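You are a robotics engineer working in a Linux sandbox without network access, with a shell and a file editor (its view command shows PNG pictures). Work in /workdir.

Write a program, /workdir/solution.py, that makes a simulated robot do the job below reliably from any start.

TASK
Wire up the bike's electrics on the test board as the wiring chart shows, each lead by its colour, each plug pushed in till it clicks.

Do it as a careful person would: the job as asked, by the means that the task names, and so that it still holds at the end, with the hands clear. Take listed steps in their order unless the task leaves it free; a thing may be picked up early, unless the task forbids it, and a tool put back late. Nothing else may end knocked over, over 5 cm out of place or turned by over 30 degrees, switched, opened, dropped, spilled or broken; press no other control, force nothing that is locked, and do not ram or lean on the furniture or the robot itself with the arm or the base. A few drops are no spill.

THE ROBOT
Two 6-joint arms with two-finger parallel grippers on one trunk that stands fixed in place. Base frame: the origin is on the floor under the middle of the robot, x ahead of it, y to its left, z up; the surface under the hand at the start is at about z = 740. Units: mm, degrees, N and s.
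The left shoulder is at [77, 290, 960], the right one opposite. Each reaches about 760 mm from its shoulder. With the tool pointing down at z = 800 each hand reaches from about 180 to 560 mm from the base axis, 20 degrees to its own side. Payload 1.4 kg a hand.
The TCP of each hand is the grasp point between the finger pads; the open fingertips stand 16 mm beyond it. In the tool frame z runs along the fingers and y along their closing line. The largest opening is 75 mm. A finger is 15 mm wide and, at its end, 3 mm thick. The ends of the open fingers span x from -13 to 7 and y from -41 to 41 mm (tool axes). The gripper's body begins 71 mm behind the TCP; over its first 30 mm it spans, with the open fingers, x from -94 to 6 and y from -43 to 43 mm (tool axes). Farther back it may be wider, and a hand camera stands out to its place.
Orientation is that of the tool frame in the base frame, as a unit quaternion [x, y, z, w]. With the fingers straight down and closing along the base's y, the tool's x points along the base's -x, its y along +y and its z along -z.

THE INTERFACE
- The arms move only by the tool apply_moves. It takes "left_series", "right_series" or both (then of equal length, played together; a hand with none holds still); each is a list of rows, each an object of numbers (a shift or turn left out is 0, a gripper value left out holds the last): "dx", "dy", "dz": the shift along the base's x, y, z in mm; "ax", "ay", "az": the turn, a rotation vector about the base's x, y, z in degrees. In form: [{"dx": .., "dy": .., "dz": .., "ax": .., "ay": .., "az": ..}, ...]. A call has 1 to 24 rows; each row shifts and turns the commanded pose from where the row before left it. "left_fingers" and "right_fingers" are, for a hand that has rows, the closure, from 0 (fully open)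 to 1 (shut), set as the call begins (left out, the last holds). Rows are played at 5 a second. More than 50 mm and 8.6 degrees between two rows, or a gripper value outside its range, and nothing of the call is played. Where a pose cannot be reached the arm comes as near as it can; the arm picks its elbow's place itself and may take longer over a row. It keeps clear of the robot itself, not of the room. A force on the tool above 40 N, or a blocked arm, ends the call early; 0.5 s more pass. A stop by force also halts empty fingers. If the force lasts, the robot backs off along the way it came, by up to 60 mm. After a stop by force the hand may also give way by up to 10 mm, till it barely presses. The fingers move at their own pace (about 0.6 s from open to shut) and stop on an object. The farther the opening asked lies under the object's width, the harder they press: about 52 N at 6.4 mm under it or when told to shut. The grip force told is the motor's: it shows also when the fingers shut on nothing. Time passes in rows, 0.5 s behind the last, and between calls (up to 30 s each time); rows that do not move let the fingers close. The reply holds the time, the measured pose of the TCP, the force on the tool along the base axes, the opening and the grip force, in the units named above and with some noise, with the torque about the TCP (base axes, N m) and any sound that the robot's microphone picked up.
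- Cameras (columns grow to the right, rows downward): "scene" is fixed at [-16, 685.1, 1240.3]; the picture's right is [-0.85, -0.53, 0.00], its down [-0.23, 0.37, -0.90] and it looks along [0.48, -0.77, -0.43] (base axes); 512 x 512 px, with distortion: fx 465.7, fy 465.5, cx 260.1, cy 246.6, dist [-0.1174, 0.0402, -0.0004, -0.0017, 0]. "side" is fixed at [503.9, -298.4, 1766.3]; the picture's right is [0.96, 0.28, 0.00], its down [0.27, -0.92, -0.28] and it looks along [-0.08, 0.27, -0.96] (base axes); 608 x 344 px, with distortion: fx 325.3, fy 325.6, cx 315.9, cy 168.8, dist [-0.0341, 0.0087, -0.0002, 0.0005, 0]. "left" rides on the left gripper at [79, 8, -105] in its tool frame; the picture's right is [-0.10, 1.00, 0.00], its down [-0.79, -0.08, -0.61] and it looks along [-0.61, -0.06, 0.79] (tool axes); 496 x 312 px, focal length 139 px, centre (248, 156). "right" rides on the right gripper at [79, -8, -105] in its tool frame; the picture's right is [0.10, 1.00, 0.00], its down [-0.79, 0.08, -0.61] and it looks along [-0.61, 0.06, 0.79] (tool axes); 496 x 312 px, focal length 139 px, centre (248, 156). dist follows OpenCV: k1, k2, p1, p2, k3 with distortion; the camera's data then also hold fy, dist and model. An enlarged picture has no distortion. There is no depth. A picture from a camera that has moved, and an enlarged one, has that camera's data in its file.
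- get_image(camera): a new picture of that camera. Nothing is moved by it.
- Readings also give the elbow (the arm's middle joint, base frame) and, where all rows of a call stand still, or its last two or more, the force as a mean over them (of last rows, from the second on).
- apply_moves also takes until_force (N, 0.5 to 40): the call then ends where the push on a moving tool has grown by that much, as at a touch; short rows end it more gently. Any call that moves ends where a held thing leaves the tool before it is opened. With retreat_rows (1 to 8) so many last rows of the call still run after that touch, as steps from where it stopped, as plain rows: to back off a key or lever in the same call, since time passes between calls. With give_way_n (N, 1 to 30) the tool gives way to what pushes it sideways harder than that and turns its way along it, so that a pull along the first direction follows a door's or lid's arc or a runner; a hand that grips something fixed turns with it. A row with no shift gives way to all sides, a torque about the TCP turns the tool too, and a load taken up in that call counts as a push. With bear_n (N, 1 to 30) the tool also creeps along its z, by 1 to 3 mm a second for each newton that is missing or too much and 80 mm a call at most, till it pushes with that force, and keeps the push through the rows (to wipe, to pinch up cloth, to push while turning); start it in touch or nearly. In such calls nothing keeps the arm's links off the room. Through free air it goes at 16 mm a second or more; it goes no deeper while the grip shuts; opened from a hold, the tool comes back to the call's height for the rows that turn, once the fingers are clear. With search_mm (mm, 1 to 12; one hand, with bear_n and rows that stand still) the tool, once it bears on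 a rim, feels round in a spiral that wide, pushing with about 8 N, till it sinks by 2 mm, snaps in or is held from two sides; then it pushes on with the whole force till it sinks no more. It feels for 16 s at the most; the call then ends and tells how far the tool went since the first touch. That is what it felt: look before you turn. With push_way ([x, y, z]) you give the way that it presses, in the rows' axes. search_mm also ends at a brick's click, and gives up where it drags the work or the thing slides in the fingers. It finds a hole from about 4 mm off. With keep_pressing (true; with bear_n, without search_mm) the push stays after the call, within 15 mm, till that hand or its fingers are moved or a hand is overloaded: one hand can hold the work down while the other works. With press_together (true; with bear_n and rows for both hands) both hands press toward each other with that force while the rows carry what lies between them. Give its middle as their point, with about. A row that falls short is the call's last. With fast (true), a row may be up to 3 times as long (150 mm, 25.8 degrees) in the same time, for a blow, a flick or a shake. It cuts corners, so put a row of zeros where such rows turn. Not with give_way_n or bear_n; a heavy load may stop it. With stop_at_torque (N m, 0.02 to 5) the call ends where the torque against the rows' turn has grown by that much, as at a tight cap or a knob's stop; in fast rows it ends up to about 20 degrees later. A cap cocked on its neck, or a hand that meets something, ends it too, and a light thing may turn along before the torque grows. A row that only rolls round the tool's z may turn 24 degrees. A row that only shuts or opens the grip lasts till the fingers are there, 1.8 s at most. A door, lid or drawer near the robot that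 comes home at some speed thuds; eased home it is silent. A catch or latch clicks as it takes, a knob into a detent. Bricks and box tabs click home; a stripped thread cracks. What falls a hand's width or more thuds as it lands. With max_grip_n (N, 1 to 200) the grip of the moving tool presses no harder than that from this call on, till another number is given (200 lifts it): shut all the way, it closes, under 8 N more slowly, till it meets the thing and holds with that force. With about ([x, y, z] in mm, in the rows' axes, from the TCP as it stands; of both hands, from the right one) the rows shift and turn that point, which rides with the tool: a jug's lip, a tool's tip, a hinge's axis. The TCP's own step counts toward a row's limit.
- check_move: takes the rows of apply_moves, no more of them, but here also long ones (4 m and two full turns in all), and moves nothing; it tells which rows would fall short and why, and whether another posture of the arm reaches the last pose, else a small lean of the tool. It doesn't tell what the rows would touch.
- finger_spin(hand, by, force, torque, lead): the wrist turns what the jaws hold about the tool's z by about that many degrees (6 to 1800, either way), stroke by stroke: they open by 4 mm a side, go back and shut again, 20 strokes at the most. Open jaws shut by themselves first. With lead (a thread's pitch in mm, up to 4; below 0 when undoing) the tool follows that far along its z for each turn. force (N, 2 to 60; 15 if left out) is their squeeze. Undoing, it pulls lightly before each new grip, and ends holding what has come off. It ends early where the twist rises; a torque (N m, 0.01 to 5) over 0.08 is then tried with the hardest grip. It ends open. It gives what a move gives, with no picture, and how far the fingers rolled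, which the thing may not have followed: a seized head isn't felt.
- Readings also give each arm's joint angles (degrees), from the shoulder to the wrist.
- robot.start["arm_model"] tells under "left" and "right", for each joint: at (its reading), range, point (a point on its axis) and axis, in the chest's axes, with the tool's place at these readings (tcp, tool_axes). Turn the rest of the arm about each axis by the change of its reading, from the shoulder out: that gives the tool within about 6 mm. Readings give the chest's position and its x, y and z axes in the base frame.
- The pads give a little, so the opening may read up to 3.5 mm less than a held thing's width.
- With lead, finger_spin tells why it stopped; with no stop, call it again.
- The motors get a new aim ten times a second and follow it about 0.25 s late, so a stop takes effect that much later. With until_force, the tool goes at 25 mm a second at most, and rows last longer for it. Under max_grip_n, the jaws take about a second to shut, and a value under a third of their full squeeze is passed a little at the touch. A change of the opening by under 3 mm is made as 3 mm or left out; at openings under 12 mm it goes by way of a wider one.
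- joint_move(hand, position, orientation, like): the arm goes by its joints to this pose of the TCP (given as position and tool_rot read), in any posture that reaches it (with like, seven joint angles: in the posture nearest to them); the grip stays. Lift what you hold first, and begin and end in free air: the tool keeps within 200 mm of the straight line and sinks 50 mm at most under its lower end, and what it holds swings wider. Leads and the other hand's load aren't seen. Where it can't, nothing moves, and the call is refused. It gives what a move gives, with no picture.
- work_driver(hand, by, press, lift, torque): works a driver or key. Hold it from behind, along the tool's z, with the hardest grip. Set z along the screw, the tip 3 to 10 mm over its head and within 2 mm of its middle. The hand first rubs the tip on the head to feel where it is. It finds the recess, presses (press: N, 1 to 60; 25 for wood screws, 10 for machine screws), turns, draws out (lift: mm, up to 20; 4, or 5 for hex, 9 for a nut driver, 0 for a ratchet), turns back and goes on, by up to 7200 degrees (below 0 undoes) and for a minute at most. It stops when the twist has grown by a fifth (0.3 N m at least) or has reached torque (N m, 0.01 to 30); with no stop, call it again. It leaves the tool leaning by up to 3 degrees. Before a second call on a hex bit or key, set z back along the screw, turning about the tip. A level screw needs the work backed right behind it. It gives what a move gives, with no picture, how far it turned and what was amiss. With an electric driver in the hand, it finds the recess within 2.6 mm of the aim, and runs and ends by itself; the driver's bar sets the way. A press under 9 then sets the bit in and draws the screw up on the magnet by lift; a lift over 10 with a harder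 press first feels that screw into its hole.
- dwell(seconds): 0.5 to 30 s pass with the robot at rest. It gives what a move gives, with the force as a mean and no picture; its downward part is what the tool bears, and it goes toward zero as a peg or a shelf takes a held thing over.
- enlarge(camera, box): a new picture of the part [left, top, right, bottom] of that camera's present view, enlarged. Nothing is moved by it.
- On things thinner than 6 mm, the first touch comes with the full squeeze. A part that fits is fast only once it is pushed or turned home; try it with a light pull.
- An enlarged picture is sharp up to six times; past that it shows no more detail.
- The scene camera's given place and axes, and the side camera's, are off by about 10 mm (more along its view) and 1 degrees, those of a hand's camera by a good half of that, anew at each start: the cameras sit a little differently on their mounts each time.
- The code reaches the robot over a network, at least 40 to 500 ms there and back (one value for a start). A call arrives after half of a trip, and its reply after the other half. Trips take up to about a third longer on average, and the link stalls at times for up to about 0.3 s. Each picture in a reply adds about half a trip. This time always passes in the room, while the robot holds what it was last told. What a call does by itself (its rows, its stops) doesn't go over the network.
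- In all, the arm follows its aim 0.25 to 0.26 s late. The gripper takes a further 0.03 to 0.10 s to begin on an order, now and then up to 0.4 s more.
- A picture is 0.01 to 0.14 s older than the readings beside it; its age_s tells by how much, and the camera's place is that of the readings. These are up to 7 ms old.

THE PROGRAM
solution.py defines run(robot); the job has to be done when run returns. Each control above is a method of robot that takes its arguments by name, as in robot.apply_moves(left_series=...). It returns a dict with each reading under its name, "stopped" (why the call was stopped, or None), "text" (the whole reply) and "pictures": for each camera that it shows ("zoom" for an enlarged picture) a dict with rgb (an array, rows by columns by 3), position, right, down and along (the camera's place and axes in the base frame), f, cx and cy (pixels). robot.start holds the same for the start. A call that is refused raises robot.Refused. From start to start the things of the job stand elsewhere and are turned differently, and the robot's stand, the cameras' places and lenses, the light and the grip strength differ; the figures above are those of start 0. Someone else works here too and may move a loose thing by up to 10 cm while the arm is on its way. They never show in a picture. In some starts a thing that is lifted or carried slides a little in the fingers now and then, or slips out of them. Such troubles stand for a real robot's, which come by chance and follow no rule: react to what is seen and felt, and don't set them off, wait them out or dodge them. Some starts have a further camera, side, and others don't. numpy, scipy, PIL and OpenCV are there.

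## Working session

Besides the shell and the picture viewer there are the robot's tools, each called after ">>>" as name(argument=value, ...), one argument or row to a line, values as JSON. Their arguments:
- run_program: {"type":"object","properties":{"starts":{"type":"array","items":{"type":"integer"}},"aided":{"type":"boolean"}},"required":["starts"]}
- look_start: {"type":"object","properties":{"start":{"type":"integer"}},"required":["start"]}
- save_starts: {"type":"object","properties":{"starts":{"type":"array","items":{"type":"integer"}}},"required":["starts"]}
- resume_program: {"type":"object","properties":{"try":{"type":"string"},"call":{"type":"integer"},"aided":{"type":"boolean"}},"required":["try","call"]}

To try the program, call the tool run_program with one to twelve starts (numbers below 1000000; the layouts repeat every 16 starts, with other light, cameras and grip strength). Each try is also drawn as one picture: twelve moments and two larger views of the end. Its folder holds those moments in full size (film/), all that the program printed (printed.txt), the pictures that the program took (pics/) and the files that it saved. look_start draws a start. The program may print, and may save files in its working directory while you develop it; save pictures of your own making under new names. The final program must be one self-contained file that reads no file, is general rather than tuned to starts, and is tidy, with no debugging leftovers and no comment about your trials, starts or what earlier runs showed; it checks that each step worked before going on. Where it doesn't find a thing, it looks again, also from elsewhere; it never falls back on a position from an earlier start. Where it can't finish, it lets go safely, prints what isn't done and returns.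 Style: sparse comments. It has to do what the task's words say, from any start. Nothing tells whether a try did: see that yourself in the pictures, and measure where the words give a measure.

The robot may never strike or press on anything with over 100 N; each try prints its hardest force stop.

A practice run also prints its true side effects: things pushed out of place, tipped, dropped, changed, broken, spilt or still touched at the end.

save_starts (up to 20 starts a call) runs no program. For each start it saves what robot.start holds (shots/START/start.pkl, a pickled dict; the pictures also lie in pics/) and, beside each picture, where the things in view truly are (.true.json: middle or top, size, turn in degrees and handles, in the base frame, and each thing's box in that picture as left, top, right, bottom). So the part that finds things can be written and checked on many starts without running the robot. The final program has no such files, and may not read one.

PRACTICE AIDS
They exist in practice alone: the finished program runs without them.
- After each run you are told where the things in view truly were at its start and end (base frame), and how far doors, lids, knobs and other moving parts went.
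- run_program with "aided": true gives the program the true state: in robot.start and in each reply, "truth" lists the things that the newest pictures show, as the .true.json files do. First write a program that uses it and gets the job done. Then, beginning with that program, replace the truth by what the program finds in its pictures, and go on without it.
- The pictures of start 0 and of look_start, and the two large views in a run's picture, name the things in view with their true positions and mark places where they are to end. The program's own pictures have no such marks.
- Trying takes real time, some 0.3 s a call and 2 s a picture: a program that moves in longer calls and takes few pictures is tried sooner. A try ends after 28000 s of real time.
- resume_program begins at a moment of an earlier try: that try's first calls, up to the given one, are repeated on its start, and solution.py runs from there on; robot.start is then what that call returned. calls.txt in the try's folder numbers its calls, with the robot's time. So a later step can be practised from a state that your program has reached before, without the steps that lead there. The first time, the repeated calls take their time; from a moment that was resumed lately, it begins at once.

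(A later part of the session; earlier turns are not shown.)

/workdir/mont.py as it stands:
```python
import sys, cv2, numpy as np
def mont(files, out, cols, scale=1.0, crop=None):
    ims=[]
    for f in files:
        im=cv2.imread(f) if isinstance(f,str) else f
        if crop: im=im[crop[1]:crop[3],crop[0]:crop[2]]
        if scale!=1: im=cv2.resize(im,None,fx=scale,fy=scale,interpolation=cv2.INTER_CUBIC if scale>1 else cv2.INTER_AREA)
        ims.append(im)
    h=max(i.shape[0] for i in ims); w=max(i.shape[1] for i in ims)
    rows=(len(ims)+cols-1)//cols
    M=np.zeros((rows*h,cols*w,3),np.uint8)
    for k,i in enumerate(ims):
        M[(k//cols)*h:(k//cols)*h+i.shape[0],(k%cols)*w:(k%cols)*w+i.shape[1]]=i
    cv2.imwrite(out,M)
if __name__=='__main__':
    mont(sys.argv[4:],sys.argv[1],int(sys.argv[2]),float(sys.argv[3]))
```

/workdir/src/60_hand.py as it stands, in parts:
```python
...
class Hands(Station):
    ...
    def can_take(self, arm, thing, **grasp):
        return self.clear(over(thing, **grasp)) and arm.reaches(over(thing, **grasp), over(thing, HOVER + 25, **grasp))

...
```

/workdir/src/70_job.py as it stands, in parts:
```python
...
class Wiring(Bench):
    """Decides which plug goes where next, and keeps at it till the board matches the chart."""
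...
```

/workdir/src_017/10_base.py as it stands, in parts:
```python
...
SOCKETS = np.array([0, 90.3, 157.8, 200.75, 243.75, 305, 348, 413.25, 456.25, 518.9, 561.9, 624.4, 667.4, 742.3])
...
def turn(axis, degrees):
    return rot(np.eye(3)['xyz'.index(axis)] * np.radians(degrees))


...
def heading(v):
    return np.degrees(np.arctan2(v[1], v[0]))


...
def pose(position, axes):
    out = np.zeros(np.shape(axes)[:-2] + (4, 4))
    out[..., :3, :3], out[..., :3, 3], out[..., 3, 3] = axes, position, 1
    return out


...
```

View /workdir/start0/pics/000_side.png

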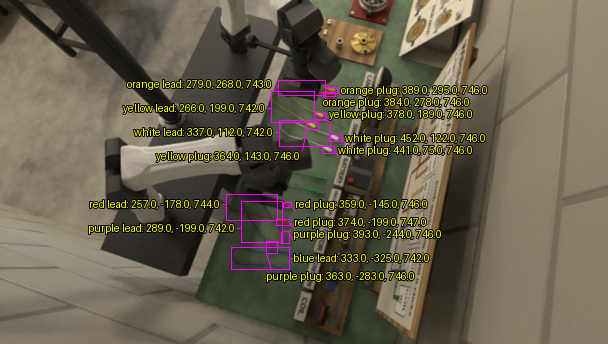

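```bash
cd /workdir && python3 brief.py 032 16 17 18 20 21 22 25; cat dev/x6.py; cat t57.py; ls runs/032_start20
```

```text
16 n=850 t=1486 cpu=45 | 40p21 rR8 ok1(8) | 67p25 rR5 ok1(8) | 93p29 bR9 ok1(7) | 120p33 bR12 ok1(7) | 147p38 gR11 ok1(7) | 176p42 gR13 x3(4) x1(2) x1(2) x1(2) x1(2) x3(3) [255 green plug did not go in] put | 262p47 gR13 ok2(6) | 290p52 TUGo220 [291 left hand out of reach, approached as far as t] | 295p54 TUGo226 [296 left hand out of reach, approached as far as t] | 300p56 TUGo220 [301 left hand out of reach, approached as far as t] | 305p58 oL3 [311 orange plug lies otherwise than expected] | 315p63 TUGo88 | 332p66 oL3 ok1(8) | 358p70 oL6 ok1(10) | 384p75 wL0 POP ok1(8) EMPTY1 EMPTY2 EMPTY3 EMPTY4 EMPTY6 EMPTY7 EMPTY10 | 432p85 TUGw106 | 446p87 wL4 ok1(5) | 472p91 TUGo106 | 486p93 TUGo100 | 500p95 TUGo106 | 516p98 TUGo100 | 531p100 TUGo106 | 545p102 TUGo106 | 562p105 TUGo106 | 579p108 oL6 [580 left hand out of reach, approached as far as t] | 586p111 yL7 POP ok1(10) EMPTY0 EMPTY1 EMPTY2 EMPTY3 EMPTY4 EMPTY6 EMPTY10 | 624p119 yR10 ok1(8) | 652p124 pL1 [654 purple plug lies otherwise than expected] | 659p127 pRNone [661 something lies on or beside purple plug] | 663p129 TUGp172 | 682p132 pL1 ok1(6) | 711p136 pL2 ok1(9) | 737p140 wL0 x3(7) STOP x3(7) [778 white plug did not go in] put | 786p144 wL0 ok1(5) | 813p148 wL4 [815 something lies on or beside white plug] | 817p150 TUGw118 | 835p152 wL4

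17 n=850 t=1448 cpu=41 | 42p22 gR13 ok1(5) | 70p26 gR11 [72 something lies on or beside green plug] | 74p28 TUGg106 | 88p30 gR11 [97 green plug did not go in] put | 104p33 gR11 [113 green plug did not go in] put | 120p36 gR11 [128 green plug did not go in] put | 135p39 gR11 ok1(6) | 162p43 rL5 [166 something lies on or beside red plug] | 169p46 TUGr106 | 183p48 rR8 ok1(5) | 211p52 rR5 ok1(5) | 239p57 yR7 ok1(7) | 267p61 yR10 x3(7) x3(6) [303 yellow plug did not go in] put STOP | 311p65 yR10 [320 yellow plug did not go in] put | 327p68 yR10 ok1(10) | 354p73 pRNone put | 373p76 pL1 ok1(9) | 402p80 pL2 ok1(8) | 431p85 bR12 x3(6) x3(6) [480 blue plug did not go in] put | 487p91 bR12 x3(5) x3(6) [527 blue plug did not go in] put | 534p95 bR12 x3(7) x3(7) [574 blue plug did not go in] put STOP | 582p99 bR12 ok1(6) | 609p103 bR9 x3(7) x3(9) [645 blue plug did not go in] put [652 blue lead cannot be got at] | 657p109 oL3 ok1(9) | 687p113 oL6 ok1(12) | 714p118 wL4 ok1(8) | 741p122 wL0 STOP x3(6) STOP x3(6) [777 white plug did not go in] put | 785p126 wL0 ok1(6) [809 blue lead cannot be got at] [811 blue lead cannot be got at] [813 blue lead cannot be got at] [815 blue lead cannot be got at] [817 blue lead cannot be got at] [819 blue lead cannot be got at] [821 blue lead cannot be got at] [823 blue lead cannot be got at] [825 blue lead cannot be got at] [827 blue lead cannot be got at] [829 blue lead cannot be got at] [831 blue lead cannot be got at] [833 blue lead cannot be got at] [835 blue lead cannot be got at] [837 blue lead cannot be got at] [839 blue lead cannot be got at] [841 blue lead cannot be got at] [843 blue lead cannot be got at] [845 blue lead cannot be got at] [847 blue lead cannot be got at] [849 blue lead cannot be got at]

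18 n=826 t=1380 cpu=48 | 41p22 wL0 ok1(6) | 68p26 wL4 ok2(7) | 101p31 rR5 ok1(8) | 129p35 rR8 [131 something lies on or beside red plug] | 133p37 TUGr112 | 148p39 rR8 [160 fingers did not get down beside red pl] | 164p43 TUGr130 | 179p45 rR8 ok1(8) | 209p51 oL6 ok1(6) | 237p55 TUGo106 | 251p57 TUGo106 | 267p60 TUGo124 | 282p62 TUGo136 POP EMPTY1 EMPTY2 EMPTY3 EMPTY6 EMPTY7 EMPTY9 EMPTY10 EMPTY11 EMPTY12 EMPTY13 | 306p68 oL6 [312 fingers did not get down beside orange] | 316p71 TUGo106 [317 left hand out of reach, approached as far as t] | 319p72 oL3 [329 fingers did not get down beside orange] | 333p76 TUGo106 [334 left hand out of reach, approached as far as t] | 336p77 oL3 [343 fingers did not get down beside orange] | 349p81 yL7 ok1(7) | 379p85 yR10 ok1(7) | 408p90 pL2 ok1(6) | 436p94 TUGp124 | 451p96 pL1 ok1(7) | 475p100 bR9 ok1(9) | 503p104 bR12 ok1(5) | 531p109 gR11 [533 something lies on or beside green plug] | 537p112 gR11 [539 something lies on or beside green plug] | 541p114 TUGg88 | 557p117 gR11 [559 something lies on or beside green plug] | 563p120 gR11 [565 no green plug there] | 567p122 TUGg106 POP EMPTY11 EMPTY13 EMPTY5 EMPTY6 EMPTY3 | 597p130 gR11 x3(8) STOP [628 stopped in row 2 (right hand): force on th] put | 636p134 rR5 ok1(9) | 663p138 oL6 [670 fingers did not get down beside orange] | 674p141 TUGo106 [675 left hand out of reach, approached as far as t] | 677p142 oL6 [683 fingers did not get down beside orange] | 687p145 TUGo106 [688 left hand out of reach, approached as far as t] | 690p146 oL6 [697 fingers did not get down beside orange] | 702p149 gR11 ok1(6) | 730p153 gR13 ok1(8) | 756p157 oL6 [768 fingers did not get down beside orange] | 772p161 TUGo106 [773 left hand out of reach, approached as far as t] | 775p162 oL6 [781 fingers did not get down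 beside orange] | 785p165 TUGo106 [786 left hand out of reach, approached as far as t] | 788p166 oL6 [793 fingers did not get down beside orange] | 797p169 TUGo106 [798 left hand out of reach, approached as far as t] | 800p170 oL6 [807 fingers did not get down beside orange] | 811p173 TUGo106 [812 left hand out of reach, approached as far as t] | 814p174 oL6 [820 fingers did not get down beside orange] | 824p177 TUGo106 [825 left hand out of reach, approached as far as t]

20 n=519 t=961 cpu=24 | 42p22 yR10 ok2(4) | 70p26 yR7 ok1(3) | 100p32 pR2 ok1(8) | 127p36 pL1 ok1(6) | 152p40 bR9 ok1(5) | 180p44 bR12 ok1(6) | 207p49 gR11 ok2(5) | 240p54 gR13 ok1(6) | 265p58 rR8 ok1(7) | 293p62 rR5 x3(6) x3(6) [335 red plug did not go in] put | 346p67 rR5 ok1(8) | 373p72 oL3 STOP ok1(9) | 401p76 TUGo118 | 417p78 oR6 [419 something lies on or beside orange plug] | 421p80 TUGo106 | 434p82 oR6 ok1(7) | 459p86 wL0 ok1(6) | 486p90 wL4 ok1(10)

21 n=751 t=1227 cpu=38 | 40p21 bR9 ok1(6) | 67p25 bR12 ok1(7) | 94p30 gR11 ok1(7) | 122p34 gR13 STOP x3(6) x3(8) [157 green plug did not go in] put | 164p38 gR13 ok1(8) | 189p42 rR8 ok1(8) | 218p46 rL5 ok1(5) | 249p52 yL7 ok1(7) | 278p56 yR10 ok1(8) | 306p61 pRNone put | 334p66 pL2 ok1(7) | 368p71 TUGp100 | 382p73 TUGp106 | 396p75 TUGp100 | 409p77 TUGp100 | 423p79 TUGp100 | 437p81 TUGp100 | 450p83 TUGp100 | 465p85 TUGp100 | 478p87 TUGp100 | 493p89 TUGp100 | 508p91 TUGp100 | 523p93 TUGp106 | 538p95 TUGp106 | 553p97 TUGp106 | 568p99 TUGp106 [583 purple lead cannot be got at] [585 purple lead cannot be got at] [587 purple lead cannot be got at] [589 purple lead cannot be got at] [591 purple lead cannot be got at] | 595p107 oL3 ok1(7) | 624p111 oL6 ok1(9) | 655p116 wL4 ok1(9) | 682p120 wL0 ok2(6) | 709p124 TUGp106 [724 purple lead cannot be got at] [726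 purple lead cannot be got at] [728 purple lead cannot be got at] [730 purple lead cannot be got at] [732 purple lead cannot be got at] [734 purple lead cannot be got at] [736 purple lead cannot be got at] [738 purple lead cannot be got at] [740 purple lead cannot be got at] [742 purple lead cannot be got at] [744 purple lead cannot be got at] [746 purple lead cannot be got at] [748 purple lead cannot be got at] [750 purple lead cannot be got at]

22 n=560 t=984 cpu=31 | 42p22 gR11 ok1(8) | 70p26 gR13 ok1(5) | 94p30 rR5 ok1(6) | 122p34 rR8 ok2(7) | 151p39 oL6 ok2(3) | 181p43 oR3 [183 something lies on or beside orange plug] | 186p45 TUGo94 | 203p48 TUGo106 [217 orange lead cannot be got at] [219 orange lead cannot be got at] [221 orange lead cannot be got at] [223 orange lead cannot be got at] | 225p54 wL0 [227 something lies on or beside white plug] | 229p56 wL0 ok1(7) | 256p60 wL4 ok2(7) | 283p64 bR12 ok1(5) | 312p68 bR9 ok1(7) | 342p73 yR10 [344 something lies on or beside yellow plug] | 349p76 yLNone put | 371p80 yR10 ok1(7) | 398p84 yR7 ok2(8) | 432p91 TUGp106 | 447p94 pRNone put | 469p98 pL1 ok1(7) | 497p102 pL2 ok1(8) | 522p106 oR3 ok1(9)

25 n=580 t=1009 cpu=25 | 40p21 bR9 ok2(6) | 68p25 bR12 ok2(5) | 95p30 gR11 ok1(7) | 133p36 gR13 x3(5) x3(6) [169 green plug did not go in] put | 176p40 gR13 ok1(6) | 200p44 rR5 ok1(7) | 240p50 rR8 ok1(7) | 270p55 yR7 ok1(7) | 305p60 yR10 ok1(6) | 335p65 pRNone put | 356p68 pL1 ok2(6) | 384p72 pL2 ok3(7) | 410p76 wL0 x3(4) x3(5) [451 white plug did not go in] put | 458p80 wL4 ok1(6) | 486p84 wL0 ok1(9) | 513p89 oL6 ok1(9) | 545p93 oR3 ok1(10)


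CAP = 400
def landing2(job, arm, load, spot, twisted, reach=170):
    foot, back = apply(spot, PIN_TIP + [8, 0, -BODY[2]]), -spot[:3, 0]
    wish = np.clip(heading(spot[:3, 0]) + 90 * arm.side - arm.bearing(foot), -52, 52) * twisted
    def stations(swerve, *steps):
        return [arm.aloft(load, foot + far * back + (load.length + high) * UP, swerve) for far, high in steps]
    for swerve in wish * np.array([1, .85, .7, .4, 0]):
        descent = stations(swerve, (-12, 55), (0, 0))
        if arm.reaches(*descent):
            for run in reach * np.array([1, .88, .76, .64]):
                drag = stations(swerve, (.55 * (run + 10), -.45 * run), (run + 10, -run))
                if arm.reaches(*drag[::-1]):
                    return descent + drag, arm.bearing(foot) + swerve, run
    return None, 0, 0
def run(robot):
    job = Wiring(robot); job.chart = job.survey()
    for y in job.world.sockets()[[8, 2], 1]: job.scan(y)
    left = int(abs(job.world.board[1]) / 25) % 2
    colour, arm, socket = ('white', job.arms[0], 2) if left else ('red', job.arms[1], 8)
    plugs = job.search(colour)
    plug = min((p for p in plugs if job.can_take(arm, p.pose)), key=lambda p: p.crowding)
    job.use(arm); job.pick(arm, plug, 3)
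    hole = job.world.sockets()[socket]; foot = plug.pose[:3, 3]
    for name, h, twisted, off, reach in [('A', 0, 0, 100, 170), ('B', 45, 1, 120, 170), ('C', 70, 1, 150, 170), ('D', 25, 1, 100, 170), ('E', 45, 0, 120, 170), ('F', 45, 1, 170, 170), ('G', 45, 1, 80, 170), ('H', 45, 1, 120, 110)] * 2:
        spot = pose([hole[0] - 100, hole[1] - arm.side * off, BENCH + BODY[2]], turn('z', -arm.side * h))
        path, psi, run_ = landing2(job, arm, WHOLE_LEAD, spot, twisted, reach)
        if path is None: continue
        job.landing = lambda *a: path
        try:
            job.hoist(arm, WHOLE_LEAD, foot, spot)
            t0 = job.rig.reading['truth']
            arm.travel(shifted(job.facing(hole, 60, job.held), 25 * UP), pace=25, still=0)
            arm.move(job.facing(hole, 6, job.held), pace=15, still=4)
            t1 = job.rig.reading['truth']
            robot.get_image(camera='scene')
            note('exp', name=name, spot=spot, psi=psi, run=run_, colour=colour, side=arm.side, hole=hole, t0=t0, t1=t1)
            arm.move(job.facing(hole, 40, job.held), pace=15)
        except Trouble as t:
            note('trouble', colour=colour, text=str(t))
        foot = spot[:3, 3]
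import pickle,glob,sys,numpy as np
from lib import heading,wrap
chart='white purple purple orange white red orange yellow red blue yellow green blue green'.split()
out={True:[],False:[]}
for d in sorted(glob.glob(f'runs/{sys.argv[1]}_start*')):
    L=pickle.load(open(d+'/log.pkl','rb')); seen={}; pend=None; done=set(); plan=None
    for e in L[1:]:
        if e[0]!='note': continue
        t,x=e[1:]
        if t=='scan':
            for c in set(f[0] for f in x['found']): seen[c]=[f[1] for f in x['found'] if f[0]==c and f[2]>.5][:2]
            if pend and pend.get('ok') and seen.get(pend['c']) and any(f[0]==pend['c'] for f in x['found']):
                p=seen[pend['c']][0]; dd=p[:3,3]-pend['spot'][:3,3]; sg=pend['sg']
                out[pend['good']].append('%s%s(%.0f %.0f %.0f°)'%(d[-2:],pend['c'][0],dd[0],dd[1]*sg,heading(p[:3,0])*sg)); pend=None
        if t=='plan': plan=x
        if t=='take':
            pend=None; c=x['colour']
            if plan and plan['colour']==c and c not in done and x['socket'] is not None and len(seen.get(c,[]))==2:
                me=x['plug']; other=max(seen[c],key=lambda p:np.linalg.norm(p[:2,3]-me[:2,3]))
                left=np.cross(me[:3,0]+other[:3,0],other[:3,3]-me[:3,3])[2]>0
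                second=[i for i,n in enumerate(chart) if n==c and i!=x['socket']][0]
                pend=dict(c=c,good=left==(second<x['socket']),spot=plan['spot'],sg=1 if second<x['socket'] else -1)
            plan=None
        if t=='hoisted' and pend: done.add(pend['c'])
        if t=='try' and pend and x['clicked']: pend['ok']=True
for k in out: print('same side' if k else 'crossed',len(out[k]),' '.join(out[k]),'\n')
calls.txt
film
film.png
log.pkl
pics
printed.txt
solution.py
```

View /workdir/runs/032_start20/film.png

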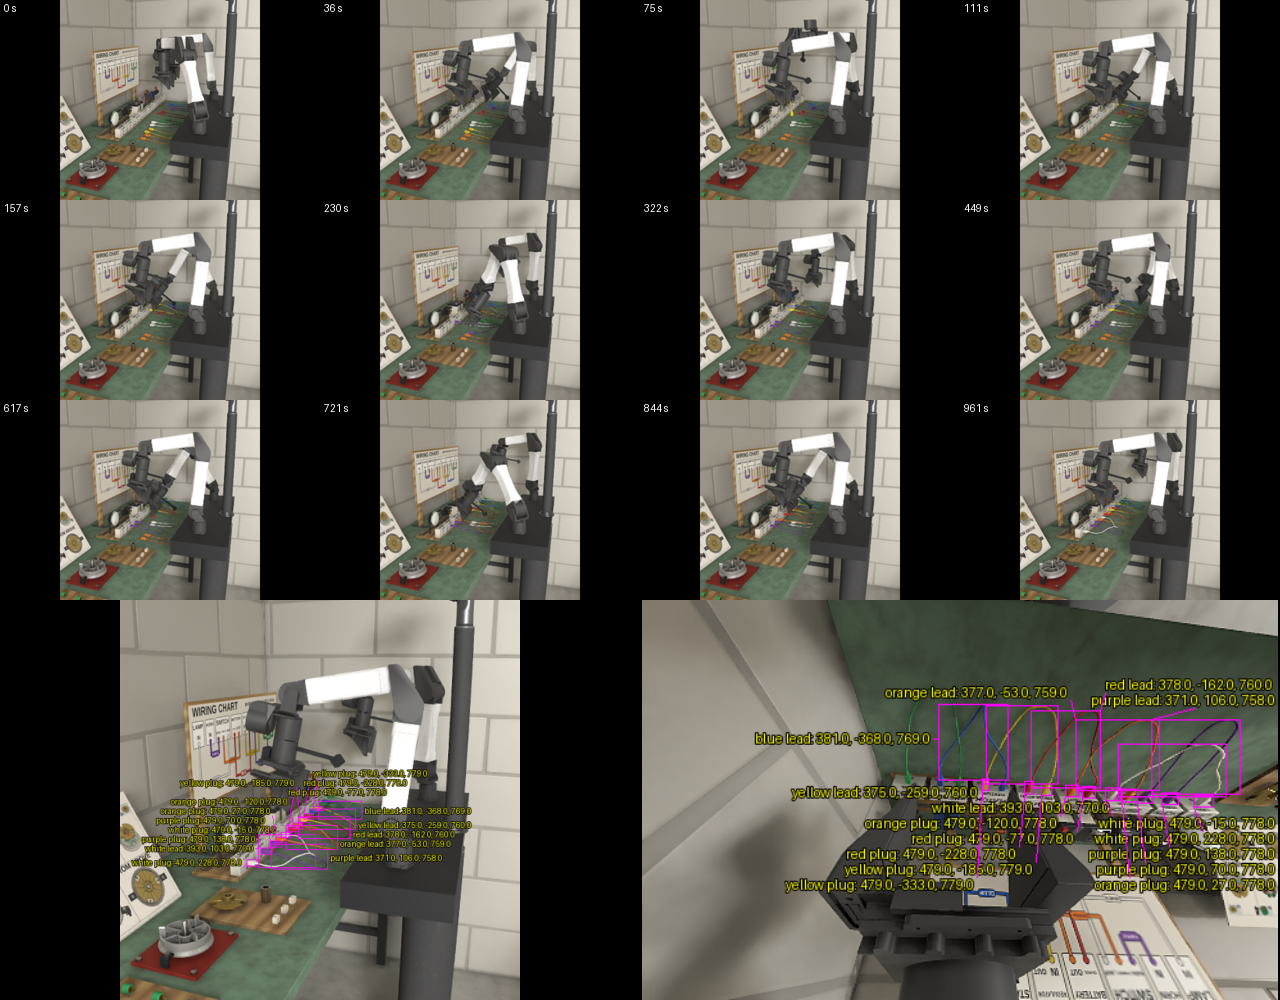

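```bash
cd /workdir && python3 t57.py 032; cat show.py sel2.py t53.py t55.py
```

```text
same side 27 16r(-49 -13 38°) 16y(-9 -37 8°) 16p(-142 5 108°) 17p(-17 -9 12°) 17o(-61 -27 70°) 17w(-25 28 46°) 18w(-77 22 46°) 19p(-51 22 45°) 19b(-28 -7 24°) 19o(-53 -17 50°) 19w(-20 12 21°) 20y(-52 -11 51°) 20p(-47 7 28°) 20g(-34 3 27°) 20r(-33 -8 24°) 20o(-47 -48 7°) 20w(-67 5 73°) 21r(5 -20 13°) 21o(-53 7 66°) 21w(-40 18 40°) 22g(-52 -3 36°) 22w(-32 -18 32°) 22b(-29 -16 12°) 23b(-11 -19 20°) 24o(-65 -34 39°) 24w(-56 11 62°) 25p(-3 -20 -6°) 

crossed 23 16b(-10 2 63°) 16g(-7 -0 59°) 17y(-58 27 76°) 18r(-4 9 42°) 18p(-34 28 46°) 18b(-11 9 59°) 19r(-6 14 56°) 19y(-35 15 73°) 20b(-6 -3 51°) 21b(-46 -6 84°) 21p(-51 -9 96°) 22r(-8 14 49°) 22y(-64 -28 100°) 22p(-4 -3 5°) 23w(-35 42 51°) 23r(-32 8 87°) 23p(-37 25 32°) 24r(-3 11 45°) 24b(-44 -7 82°) 24g(-42 16 52°) 25b(-44 -19 94°) 25g(-7 -10 52°) 25r(-13 7 57°) 

"""python3 show.py RUN [from] [to]: the notes of a try"""
import sys,pickle,numpy as np
np.set_printoptions(precision=1,suppress=True,linewidth=250)
L=pickle.load(open(f'runs/{sys.argv[1]}/log.pkl','rb')); N=[int(x) for x in sys.argv[2:] if x.isdigit()]; a,b=(N+[0,10**9][len(N):])
def P(p): return '(%.0f %.0f %.0f°)'%(p[0,3],p[1,3],np.degrees(np.arctan2(p[1,0],p[0,0])))
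def F(v):
    if isinstance(v,np.ndarray) and v.shape==(4,4): return P(v)
    if isinstance(v,(float,np.floating)): return '%.1f'%v if abs(v)>=1 else '%.2f'%v
    if isinstance(v,(list,tuple)): return '['+' '.join(F(x) for x in v)+']'
    if isinstance(v,np.ndarray): return '['+' '.join('%.1f'%x for x in v.ravel())+']'
    return str(v)
n=0;k=0
for e in L[1:]:
    if e[0]!='note': n+=1; k+=len(e[2].get('pictures',{})); continue
    if not a<=k<=b: continue
    if e[1]=='scan': print(n,f'p{k-1}','scan',' '.join(f'{c[0]}{P(p)}{s*100:.0f}'+(f'/{k[0]:.1f}' if k and k[0]>.5 else '') for c,p,s,*k in e[2]['found']) if '-s' in sys.argv else len(e[2]['found']))
    else: print(n,f'p{k-1}',e[1],' '.join(f'{x}={F(v)}' for x,v in e[2].items() if x not in('held','moved')))
"""python3 sel2.py cols scale RUN:i,j RUN:k ..."""
import sys,glob,cv2
from mont import mont
cols=int(sys.argv[1]); sc=float(sys.argv[2]); ims=[]
for spec in sys.argv[3:]:
    d,idx=spec.split(':')
    if '_' not in d: a,b=d.split('/'); d=f'{int(a):03d}_start{b}'
    fs=[f for f in sorted(glob.glob(f'runs/{d}/pics/*.png'),key=lambda f:int(f.split('/')[-1].split('_')[0])) if '/000_' not in f]
    for k in map(int,idx.split(',')):
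        im=cv2.imread(fs[k])
        if im.shape[1]==496: im=im[::-1,::-1].copy()
        cv2.putText(im,d.split('start')[1]+':'+str(k),(4,22),0,.7,(0,255,255),2); ims.append(im)
mont(ims,'v/a.png',cols,sc)
import pickle,glob,sys
from lib import *
np.set_printoptions(precision=1,suppress=True,linewidth=250)
rows=[]
for d in sorted(glob.glob(f'runs/{sys.argv[1]}_start*')):
    L=pickle.load(open(d+'/log.pkl','rb')); C=[]
    for e in L[1:]:
        if e[0]!='note':
            if 'left_position' in e[2]: C.append(e[2])
            continue
        t,x=e[1:]
        if t=='take': hand=x['hand']
        if t=='touch': T=x
        if t=='sight': first=True; held=x['held']
        if t=='try' and first:
            first=False; tr=np.array(x['trace']); m=len(tr)
            P=[read_pose(c,hand) for c in C[-m:]]
            ang=np.array([difference(p,P[1])[3:] for p in P])
            rows.append(dict(s=int(d.split('start')[1]),hand=hand,k=x['socket'],n=m-5 if x['clicked'] else 9,tr=tr,ang=ang,pitch=T['pitch'],hp=np.degrees(np.arctan2(-held[2,0],held[0,0]))-np.degrees(np.arctan2(-HELD[2,0],HELD[0,0])),hx=(held[:3,3]-HELD[:3,3])@HELD[:3,:3]))
pickle.dump(rows,open('surv/push.pkl','wb'))
for hand in HANDS:
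  for n in (1,2,9):
    R=[r for r in rows if r['hand']==hand and r['n']==n and len(r['tr'])>5]
    if not R: continue
    for f,name in((np.mean,'mean'),(np.std,'sd  ')):
        print(hand,n,len(R),name,'pin',*f([r['tr'][3:6] for r in R],0),'pitch',f([r['ang'][3:6,1] for r in R],0),'yaw',f([r['ang'][3:6,2] for r in R],0),'roll',f([r['ang'][3:6,0] for r in R],0),'heldpitch %.1f'%f([r['hp'] for r in R]),f([r['hx'] for r in R],0))
print()
for lo,hi in((-99,-6),(-6,-2.5),(-2.5,-1),(-1,0),(0,1),(1,2.5),(2.5,99)):
    R=[r['n'] for r in rows if lo<=r['hp']<hi]; print('heldpitch',lo,hi,[R.count(k) for k in(1,2,3,9)])
for k in range(14):
    R=[r['n'] for r in rows if r['k']==k]; print(k,[R.count(k) for k in(1,2,3,9)],end=' ')
print()
for k in range(16,26):
    R=[r['n'] for r in rows if r['s']==k]; print(k,[R.count(k) for k in(1,2,3,9)],end=' ')
import pickle,sys,numpy as np
def track(d,col,y):
    L=pickle.load(open(f'runs/{d}/log.pkl','rb')); n=0; last=None
    for e in L[1:]:
        if e[0]=='note': continue
        n+=1
        if e[2].get('heard') and 'pop' in str(e[2]['heard']): print('  ',n,e[2]['heard'])
        T=e[2].get('truth') or []
        for t in T:
            if t['name'].startswith(col) and 'plug' in t['name'] and abs(t['centre'][1]-y)<4 and t['centre'][2]>770:
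                if last is None or abs(t['centre'][0]-last)>.6: print(d,n,t['name'],t['centre'],t.get('yaw')); last=t['centre'][0]
track('032_start24','yellow',-183); track('032_start18','red',-79)
```

```bash
cd /workdir && cat t56.py; python3 t56.py 2>&1 | head -60
```

```text
import pickle,glob,sys,numpy as np,collections
R=collections.defaultdict(list)
for d in sorted(glob.glob(f'runs/{sys.argv[1]}_start*')):
    L=pickle.load(open(d+'/log.pkl','rb'))
    for e in L[1:]:
        if e[0]=='note' and e[1]=='trouble': print(d,e[2])
        if e[0]=='note' and e[1]=='exp':
            x=e[2]; o=[]
            for T in (x['t0'],x['t1']):
                P=[t for t in T if t['name']==x['colour']+' plug']; P=sorted(P,key=lambda t:t['centre'][2])
                if len(P)<2: o.append('?'); continue
                t=P[0]; c=np.array(t['centre'])-x['spot'][:3,3]; sg=-x['side']
                o.append('%4.0f %4.0f z%1.0f y%4.0f'%(c[0],c[1]*sg,c[2],((t['yaw']+90+180)%360-180)*sg))
            lead=[t for t in x['t1'] if t['name']==x['colour']+' lead']
            R[x['name']].append(f"{d[-1]} psi{x['psi']*sg:4.0f} run{x['run']:4.0f} | {o[0]} | {o[1]} | {lead[0]['centre'][2] if lead else 0:.0f}")
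print(t)
for k in R:
    print(k)
    for a,b in zip(R[k][::2],R[k][1::2]): print('  ',a,'    ',b[16:])
Traceback (most recent call last):
  File "/workdir/t56.py", line 3, in <module>
    for d in sorted(glob.glob(f'runs/{sys.argv[1]}_start*')):
                                      ~~~~~~~~^^^
IndexError: list index out of range
```

```bash
cd /workdir && cat > t60.py <<'E'
from lib import *
import lib
W,V=pickle.load(open('surv/w0.pkl','rb')); st=pickle.load(open('surv/0.pkl','rb'))[0][2]
class F: start=st
J=Wiring(F); J.world=W
for a,g in zip(J.arms,W.geometries): a.geometry=g; g.errors=g.errors*0
J.rig.wall=-600
print(np.degrees(J.arms[1].chain.range).T, W.board)
W.board=np.array([541,-150,0.])
arm=J.arms[1]
for x in (300,360,420):
  for y in (-420,-340,-260,-100,60,150):
    o=[]
    for tilt in (35,20,8,-10):
        ok=[h for h in range(-180,180,10) if J.can_take(arm,pose([x,y,746],turn('z',h)),tilt=tilt)]
        o.append(f'{tilt}: '+(f'{min(ok)}..{max(ok)} ({len(ok)})' if ok else '-'))
    print(x,y,' | '.join(o))
E
python3 t60.py
```

```text
[[-148.  -88.    2.  -88.    2. -118.]
 [ 173.  118.  175.   88.  178.  118.]] [476.01 -47.01  -0.47]
300 -420 35: -120..60 (14) | 20: -130..70 (18) | 8: -140..80 (22) | -10: -150..90 (25)
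300 -340 35: -100..80 (11) | 20: -110..90 (14) | 8: -120..100 (21) | -10: -130..110 (25)
300 -260 35: -80..100 (10) | 20: -90..110 (14) | 8: -100..120 (21) | -10: -110..130 (25)
300 -100 35: -50..130 (10) | 20: -60..140 (14) | 8: -70..150 (21) | -10: -80..160 (25)
300 60 35: 50..150 (11) | 20: -50..160 (15) | 8: -50..170 (21) | -10: -60..170 (20)
300 150 35: 50..150 (11) | 20: 40..150 (12) | 8: -50..170 (21) | -10: -180..170 (7)
360 -420 35: -110..70 (19) | 20: -120..80 (21) | 8: -130..90 (23) | -10: -140..100 (25)
360 -340 35: -100..80 (19) | 20: -110..90 (21) | 8: -120..100 (23) | -10: -130..110 (25)
360 -260 35: -80..100 (19) | 20: -90..110 (21) | 8: -100..120 (23) | -10: -110..130 (25)
360 -100 35: -60..130 (20) | 20: -70..140 (22) | 8: -80..140 (23) | -10: -80..150 (24)
360 60 35: -40..140 (19) | 20: -50..150 (21) | 8: -60..160 (23) | -10: -60..170 (13)
360 150 35: -20..130 (16) | 20: -10..120 (14) | 8: - | -10: -60..170 (3)
420 -420 35: -110..70 (19) | 20: -120..80 (21) | 8: -130..90 (23) | -10: -140..100 (25)
420 -340 35: -100..90 (20) | 20: -110..100 (22) | 8: -120..100 (23) | -10: -120..110 (24)
420 -260 35: -90..100 (20) | 20: -100..110 (22) | 8: -100..120 (23) | -10: -110..120 (24)
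420 -100 35: -60..120 (19) | 20: -70..130 (21) | 8: -80..140 (23) | -10: -90..150 (25)
420 60 35: -40..120 (17) | 20: -50..140 (20) | 8: -60..150 (22) | -10: -70..160 (8)
420 150 35: -10..110 (13) | 20: - | 8: - | -10: -
```

```bash
cd /workdir && python3 t56.py 033 2>&1 | head -70
```

```text
{'name': 'white plug', 'centre': [436.0, -22.0, 749.0], 'size': [13.0, 13.0, 45.0], 'yaw': -136.0, 'tilt': 90, 'foot_top_z': [740.0, 758.0]}
A
   0 psi  34 run 129 |    6  -13 z4 y -86 |    6  -14 z-0 y  92 | 764      9 |    4  -12 z4 y -84 |    4  -12 z-0 y 105 | 765
   1 psi  34 run 170 |  -23  -18 z-0 y-163 |  -18  -31 z-0 y   8 | 751      0 |  -14  -18 z-0 y-166 |  -10  -32 z-0 y   6 | 751
   2 psi  41 run 129 |    6  -14 z7 y-126 |    3  -13 z7 y  60 | 767      9 |   -4   -5 z9 y -96 |   -8   -7 z-0 y 167 | 767
   3 psi  33 run 170 |  -10    1 z-0 y-162 |   -8   -2 z1 y  12 | 752      0 |  -16   -5 z4 y-165 |  -16   -5 z4 y-165 | 762
   4 psi  43 run 150 |    5   -4 z3 y -82 |    8   -5 z-0 y  76 | 765      0 |    3   -4 z4 y -80 |    5   -5 z-0 y  85 | 765
   6 psi  34 run 170 |  -28   -6 z3 y-161 |  -27  -16 z1 y   5 | 754      0 |   -9   -8 z-0 y-161 |   -5  -19 z-0 y   6 | 752
B
   0 psi -13 run 129 |  -19    2 z3 y-166 |  -20    8 z-0 y 149 | 766      9 |  -20    3 z4 y-168 |  -21    8 z-0 y 158 | 766
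   1 psi -13 run 170 |  -24    4 z1 y 126 |  -18   -5 z-0 y  32 | 751      0 |  -23    6 z2 y 127 |  -18   -2 z-0 y  32 | 751
   2 psi  -7 run 129 |  -19   16 z3 y-152 |  -22   16 z2 y 157 | 764      9 |  -25   29 z7 y-128 |  -25   28 z7 y-128 | 766
   3 psi -15 run 170 |  -13   20 z6 y 127 |  -13   20 z6 y 127 | 760      0 |   -8   26 z4 y 130 |   -8   26 z4 y 130 | 758
   4 psi  -5 run 129 |  -18    4 z4 y-154 |  -19    6 z-0 y 129 | 764      9 |  -21    2 z4 y-154 |  -22    4 z-0 y 134 | 765
   6 psi -14 run 170 |  -10   31 z2 y 130 |   -6   26 z3 y  31 | 753      0 |  -10   22 z2 y 127 |  -10   22 z3 y  28 | 753
C
   0 psi  -8 run 170 |  -20   12 z-0 y-139 |  -20   12 z-0 y-139 | 763      0 |  -18   27 z-0 y-135 |  -18   27 z-0 y-135 | 763
   1 psi -10 run 170 |  -19   41 z7 y 166 |  -14   46 z4 y  43 | 754      0 |  -25   42 z7 y 166 |  -23   46 z2 y  43 | 752
   2 psi  -3 run 170 |  -39   11 z2 y-134 |  -39   11 z2 y-134 | 763      0 |  -33   40 z5 y-119 |  -33   40 z5 y-119 | 763
   3 psi -11 run 170 |  -33   12 z2 y 155 |  -26    4 z1 y  47 | 752      0 |  -17   19 z2 y 151 |  -11   11 z1 y  43 | 752
   4 psi  -1 run 170 |  -31   16 z1 y-139 |  -31   16 z-0 y-138 | 763      0 |  -34   13 z-0 y-135 |  -34   13 z-0 y-135 | 764
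   6 psi -10 run 170 |  -24   27 z1 y 152 |  -17   23 z-0 y  59 | 752      0 |  -18   35 z1 y 153 |   -8   28 z-0 y  55 | 752
D
   0 psi -16 run 129 |   -2   12 z3 y-177 |   -2   14 z1 y 139 | 766      9 |   -1   13 z3 y-177 |   -1   16 z-0 y 144 | 767
   1 psi -16 run 150 |  -33   -2 z4 y 109 |  -32   -9 z-0 y  22 | 752      0 |  -21    2 z3 y 107 |  -20   -6 z-0 y  20 | 752
   2 psi -10 run 109 |  -27    3 z6 y-164 |  -29    5 z-0 y-155 | 767      9 |  -29    2 z5 y-164 |  -32    6 z-0 y-167 | 767
   3 psi -18 run 129 |   -9   17 z17 y 110 |   -8    2 z1 y  14 | 752      9 |   -3   17 z17 y 109 |   -2    2 z1 y  13 | 752
   4 psi  -8 run 109 |    1   16 z6 y-165 |   -1   17 z-0 y 115 | 765      9 |   -1   13 z6 y-164 |   -4   15 z-0 y 131 | 765
   6 psi -17 run 129 |  -21   11 z5 y 113 |  -21    9 z1 y  24 | 753      9 |   -8   17 z5 y 113 |   -7    8 z-0 y  23 | 753
E
   0 psi  39 run 129 |   -2   -8 z4 y-145 |   -7   -4 z-0 y 135 | 766      9 |    1   -7 z4 y-145 |   -4   -3 z-0 y 143 | 766
   1 psi  39 run 170 |  -24  -15 z2 y 128 |  -20  -22 z-0 y  27 | 751      0 |  -13   -6 z2 y 127 |  -10  -13 z-0 y  25 | 751
   2 psi  45 run 150 |  -19    3 z3 y -39 |  -20    1 z-0 y  -1 | 764      0 |  -18    3 z3 y -39 |  -19    1 z-0 y 142 | 764
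   3 psi  37 run 170 |  -28   -1 z3 y-133 |  -28   -3 z3 y  45 | 752      0 |   -6   -1 z14 y 129 |   -6  -22 z1 y  19 | 752
   4 psi  47 run 150 |   -8   -1 z3 y-130 |  -16    4 z-0 y 139 | 765      0 |  -11   -2 z4 y-131 |  -17   -0 z-0 y 154 | 766
   6 psi  38 run 170 |   -9   -3 z1 y 126 |   -3  -12 z-0 y  25 | 752      0 |  -11   -3 z1 y 127 |   -4  -12 z-0 y  24 | 752
F
   0 psi  -8 run 129 |  -13   28 z6 y-142 |  -13   28 z6 y-142 | 768      9 |  -31    5 z4 y-161 |  -31    4 z-0 y-140 | 764
   1 psi  -9 run 170 |  -28   23 z7 y 165 |  -31   26 z2 y  45 | 751      0 |  -19   23 z6 y 153 |  -23   26 z2 y  42 | 752
   2 psi  -3 run 129 |  -22   12 z3 y-143 |  -25   12 z1 y 155 | 763      9 |  -35   25 z7 y-128 |  -35   25 z7 y-128 | 764
   3 psi -11 run 170 |  -18   18 z9 y-123 |  -13    8 z1 y  37 | 752      0 |  -12   16 z9 y-119 |   -6    5 z1 y  35 | 752
   4 psi  -1 run 129 |  -25   -1 z4 y-154 |  -28    1 z1 y -34 | 765      9 |  -19   13 z4 y-144 |  -21   12 z-0 y-140 | 763
   6 psi -10 run 170 |   -6   37 z1 y 131 |    2   27 z-0 y  42 | 752      0 |  -23   19 z1 y 133 |  -16   10 z-0 y  40 | 752
G
   0 psi -17 run 129 |  -28   -6 z4 y-174 |  -25    0 z-0 y 118 | 767      9 |  -26   -9 z4 y-175 |  -23   -3 z-0 y 121 | 768
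   1 psi -17 run 170 |  -36   -7 z2 y 124 |  -30  -14 z-0 y  23 | 752      0 |  -35   -3 z1 y 126 |  -29   -9 z-0 y  24 | 752
   2 psi -10 run 129 |  -31    2 z3 y-158 |  -32    6 z-0 y 174 | 769      9 |  -35    0 z3 y-160 |  -36    4 z-0 y 175 | 769
   3 psi -19 run 170 |  -18   17 z4 y 120 |  -18   17 z4 y 120 | 758      0 |  -15   18 z2 y 121 |  -14   19 z1 y  24 | 751
   4 psi  -8 run 129 |  -26  -14 z4 y-163 |  -24   -9 z-0 y 115 | 771      9 |  -30  -14 z4 y-162 |  -28   -9 z-0 y 129 | 772
   6 psi -18 run 170 |  -24    3 z1 y 125 |  -20   -2 z-0 y  21 | 752      0 |  -22    5 z1 y 126 |  -17   -2 z-0 y  21 | 753
H
   0 psi -13 run 110 |   -7   12 z6 y-166 |  -11   17 z-0 y 169 | 764      0 |   -5   12 z6 y-167 |   -7   11 z-0 y-152 | 764
   1 psi -13 run 110 |  -15   13 z7 y 147 |  -14    1 z-0 y  32 | 750      0 |  -31   11 z6 y 148 |  -29    1 z-0 y  37 | 751
   2 psi  -7 run 110 |  -25    9 z5 y-153 |  -28   11 z-0 y-129 | 764      0 |  -22   16 z5 y-153 |  -25   16 z2 y 163 | 764
   3 psi -15 run 110 |  -35   16 z9 y 170 |  -35   16 z9 y 169 | 763      0 |   -9   21 z7 y 147 |  -10   23 z5 y 127 | 759
   4 psi  -5 run 110 |   -6   15 z6 y-154 |   -7   13 z-0 y 133 | 764      0 |  -30   -7 z6 y-159 |  -30   -6 z-0 y 154 | 766
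   6 psi -14 run 110 |   -6   24 z6 y 140 |   -8   20 z3 y  42 | 754      0 |    1   39 z6 y 140 |    0   32 z3 y  46 | 754
```

```bash
cd /workdir && cat > t61.py <<'E'
import pickle,glob,sys,numpy as np
from lib import heading,wrap,SOCKETS
chart='white purple purple orange white red orange yellow red blue yellow green blue green'.split()
out=[]
for d in sorted(glob.glob(f'runs/{sys.argv[1]}_start*')):
    L=pickle.load(open(d+'/log.pkl','rb')); seen={}; pend=None; done=set(); plan=None; last=None
    for e in L[1:]:
        if e[0]!='note':
            if 'left_position' in e[2]: last=e[2]
            continue
        t,x=e[1:]
        if t=='scan':
            for c in set(f[0] for f in x['found']): seen[c]=[f[1] for f in x['found'] if f[0]==c and f[2]>.5][:2]
            if pend and pend.get('ok') and seen.get(pend['c']) and any(f[0]==pend['c'] for f in x['found']):
                p=seen[pend['c']][0]; dd=p[:3,3]-pend['spot'][:3,3]; sg=pend['sg']
                out.append((pend['good'],pend['outer'],abs(pend['spot'][1,3]-pend['hole'][1]),'%s %s%s good%d outer%d off%4.0f depth%4.0f face%4.0f landed x%4.0f z%5.0f -> dx%4.0f dy%4.0f %4.0f°'%(d[-2:],pend['c'][0],pend['hand'][0],pend['good'],pend['outer'],(pend['spot'][1,3]-pend['hole'][1])*sg,pend['hole'][0]-pend['spot'][0,3],pend['hole'][0],*pend['land'][[0,2]],dd[0],dd[1]*sg,heading(p[:3,0])*sg))); pend=None
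        if t=='plan': plan=x
        if t=='take':
            pend=None; c=x['colour']
            if plan and plan['colour']==c and c not in done and x['socket'] is not None and len(seen.get(c,[]))==2:
                me=x['plug']; other=max(seen[c],key=lambda p:np.linalg.norm(p[:2,3]-me[:2,3]))
                left=np.cross(me[:3,0]+other[:3,0],other[:3,3]-me[:3,3])[2]>0
                second=[i for i,n in enumerate(chart) if n==c and i!=x['socket']][0]
                pend=dict(c=c,good=left==(second<x['socket']),spot=plan['spot'],sg=1 if second<x['socket'] else -1,hand=x['hand'])
                pend['outer']=(pend['sg']>0)==(x['hand']=='right')
            plan=None
        if t=='hoisted' and pend: done.add(pend['c'])
        if t=='landed' and pend: pend['land']=np.array(last[pend['hand']+'_position'])
        if t=='try' and pend and x['clicked']: pend['ok']=True; pend['hole']=np.array(last[pend['hand']+'_position'])+[15,0,0]
for o in sorted(out):
    if o[0] or len(sys.argv)>2: print(o[-1])
E
python3 t61.py 032
```

```text
17 wl good1 outer0 off  56 depth 123 face 530 landed x 302 z 1042 -> dx -25 dy  28   46°
19 pl good1 outer0 off  60 depth  90 face 531 landed x 339 z 1043 -> dx -51 dy  22   45°
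20 gr good1 outer0 off  96 depth  92 face 475 landed x 280 z 1061 -> dx -34 dy   3   27°
23 br good1 outer0 off  97 depth  97 face 526 landed x 332 z 1060 -> dx -11 dy -19   20°
22 gr good1 outer0 off  98 depth  84 face 530 landed x 320 z 1023 -> dx -52 dy  -3   36°
21 wl good1 outer0 off  99 depth  97 face 527 landed x 333 z 1063 -> dx -40 dy  18   40°
19 br good1 outer0 off 104 depth  91 face 528 landed x 331 z 1055 -> dx -28 dy  -7   24°
19 wl good1 outer0 off 112 depth  89 face 531 landed x 340 z 1044 -> dx -20 dy  12   21°
24 wl good1 outer0 off 182 depth  94 face 478 landed x 307 z 1077 -> dx -56 dy  11   62°
25 pl good1 outer1 off  50 depth  90 face 524 landed x 311 z 1051 -> dx  -3 dy -20   -6°
20 pr good1 outer1 off  63 depth  76 face 475 landed x 258 z 1022 -> dx -47 dy   7   28°
18 wl good1 outer1 off  70 depth  85 face 479 landed x 308 z 1060 -> dx -77 dy  22   46°
17 pl good1 outer1 off  73 depth  63 face 530 landed x 322 z 1001 -> dx -17 dy  -9   12°
22 wl good1 outer1 off  79 depth  97 face 527 landed x 328 z 1061 -> dx -32 dy -18   32°
22 br good1 outer1 off  95 depth  71 face 526 landed x 350 z 1042 -> dx -29 dy -16   12°
20 ol good1 outer1 off  95 depth  98 face 476 landed x 251 z 1043 -> dx -47 dy -48    7°
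21 ol good1 outer1 off  97 depth 154 face 525 landed x 269 z 1055 -> dx -53 dy   7   66°
16 yl good1 outer1 off  99 depth  93 face 477 landed x 246 z 1020 -> dx  -9 dy -37    8°
21 rr good1 outer1 off 102 depth  99 face 529 landed x 292 z 1012 -> dx   5 dy -20   13°
20 rr good1 outer1 off 103 depth 100 face 478 landed x 280 z 1059 -> dx -33 dy  -8   24°
17 ol good1 outer1 off 104 depth 134 face 529 landed x 291 z 1043 -> dx -61 dy -27   70°
20 wl good1 outer1 off 110 depth  90 face 479 landed x 266 z 1046 -> dx -67 dy   5   73°
19 ol good1 outer1 off 110 depth 112 face 528 landed x 294 z 1019 -> dx -53 dy -17   50°
16 pl good1 outer1 off 110 depth 103 face 478 landed x 279 z 1056 -> dx-142 dy   5  108°
24 ol good1 outer1 off 113 depth 109 face 480 landed x 266 z 1054 -> dx -65 dy -34   39°
16 rr good1 outer1 off 137 depth 102 face 476 landed x 248 z 1048 -> dx -49 dy -13   38°
20 yr good1 outer1 off 177 depth  97 face 476 landed x 282 z 1061 -> dx -52 dy -11   51°
```

```bash
cd /workdir && cat > t62.py <<'E'
import pickle,glob,sys,numpy as np
def tr(d,col):
    L=pickle.load(open(f'runs/{d}/log.pkl','rb')); on=False; n=0; o=[]; prev=None
    for e in L[1:]:
        if e[0]=='note':
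            t,x=e[1:]
            if t=='plan' and x['colour']==col and not o: on=True; hand=x['hand']; o.append('spot %.0f %.0f'%tuple(x['spot'][:2,3]))
            elif on and t in('hoisted','hanging','landed','sight','try'): o.append(t)
            elif on and t=='scan': break
            continue
        n+=1
        if on and 'hanging' in o:
            P=sorted([t for t in e[2].get('truth') or [] if t['name']==col+' plug'],key=lambda t:t['centre'][2])
            if P and P[0]['centre'][2]<770:
                s='(%.0f %.0f %.0f|%.0f)'%(*P[0]['centre'],P[0]['yaw'])
                if s!=prev: o.append(f'{n}'+s+(' hand%.0f,%.0f,%.0f'%tuple(e[2][hand+'_position']) if hand+'_position' in e[2] else '')); prev=s
    print(d,col,' '.join(o)); print()
for a in sys.argv[2:]:
    s,c=a.split(':'); tr(f'{sys.argv[1]}_start{s}',c)
E
python3 t62.py 032 20:white 17:orange 19:orange 16:purple 18:white 20:yellow 21:red 24:orange
```

```text
032_start20 white spot 388 117 hoisted hanging 470(349 126 749|-8) hand266,104,1046 landed 471(348 119 746|-92) hand391,226,819 472(344 114 746|22) hand420,226,795 473(342 113 746|-56) hand428,226,795 474(342 113 746|-57) sight 475(339 110 746|-59) hand440,225,795 476(338 110 746|-47) hand444,224,795 477(338 110 746|-42) hand446,224,794 478(337 109 746|-41) hand450,225,796 479(336 109 746|-35) hand453,225,795 480(335 108 746|-49) hand454,226,794 481(335 108 746|-31) hand460,228,796 482(333 108 746|-28) hand464,227,795 try

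032_start17 orange spot 395 -21 hoisted hanging 669(330 22 752|73) hand291,-16,1043 landed 670(335 22 747|-144) hand438,88,808 672(335 21 747|-144) hand475,82,785 sight 675(335 20 747|-143) hand491,81,785 678(334 19 747|-144) hand496,79,784 679(333 17 747|-146) hand498,80,784 680(332 14 747|-149) hand502,81,784 681(331 10 747|-154) hand509,82,786 682(329 5 747|-159) hand514,83,785 try 683(329 5 747|-160) hand516,83,787

032_start19 orange spot 416 20 hoisted hanging 527(355 55 748|77) hand294,22,1019 landed 528(363 56 747|-122) hand438,129,804 529(363 55 747|-121) hand470,130,780 sight 532(362 54 747|-120) hand490,128,781 533(362 54 747|-121) hand490,130,781 535(362 50 747|-124) hand492,130,783 536(362 49 747|-125) hand495,131,782 537(361 46 747|-130) hand500,130,782 538(361 44 747|-132) hand502,130,783 539(361 42 747|-135) hand508,131,783 540(361 39 747|-140) hand513,130,783 try

032_start16 purple spot 375 128

032_start18 white spot 395 306 hoisted hanging 52(311 290 755|92) hand308,316,1060 landed 53(310 296 746|-133) hand392,373,804 54(310 296 746|-132) hand422,375,780 55(309 296 746|-132) hand427,374,779 sight 57(309 295 746|-131) hand440,376,781 61(309 294 746|-131) hand453,376,779 62(309 294 746|-132) hand454,376,779 63(309 293 746|-133) hand460,376,780 64(309 292 746|-136) hand464,376,780 try

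032_start20 yellow spot 379 -155 hoisted hanging 53(327 -155 754|110) hand282,-156,1061 landed 54(337 -171 747|-42) hand389,-334,816 55(337 -171 746|-43) hand418,-334,792 sight 65(337 -171 746|-41) hand458,-332,795 66(337 -171 746|-40) hand461,-333,795 try

032_start21 red spot 430 24 hoisted hanging 200(436 21 746|110) hand292,32,1012 landed 201(442 1 746|-75) hand441,-76,813 202(442 1 746|-76) hand470,-77,788 203(442 2 746|-76) hand476,-77,790 sight 205(442 2 746|-77) hand491,-76,791 try

032_start24 orange spot 370 66 hoisted hanging 608(314 107 752|75) hand266,67,1054 landed 609(317 118 746|-110) hand384,179,811 611(317 118 746|-108) hand423,179,786 612(316 118 746|-108) hand426,178,786 sight 614(316 117 746|-107) hand442,177,787 618(315 117 746|-107) hand449,178,787 619(315 116 746|-108) hand451,179,786 621(314 116 746|-108) hand461,180,787 622(311 103 747|-129) hand464,179,786 try
```

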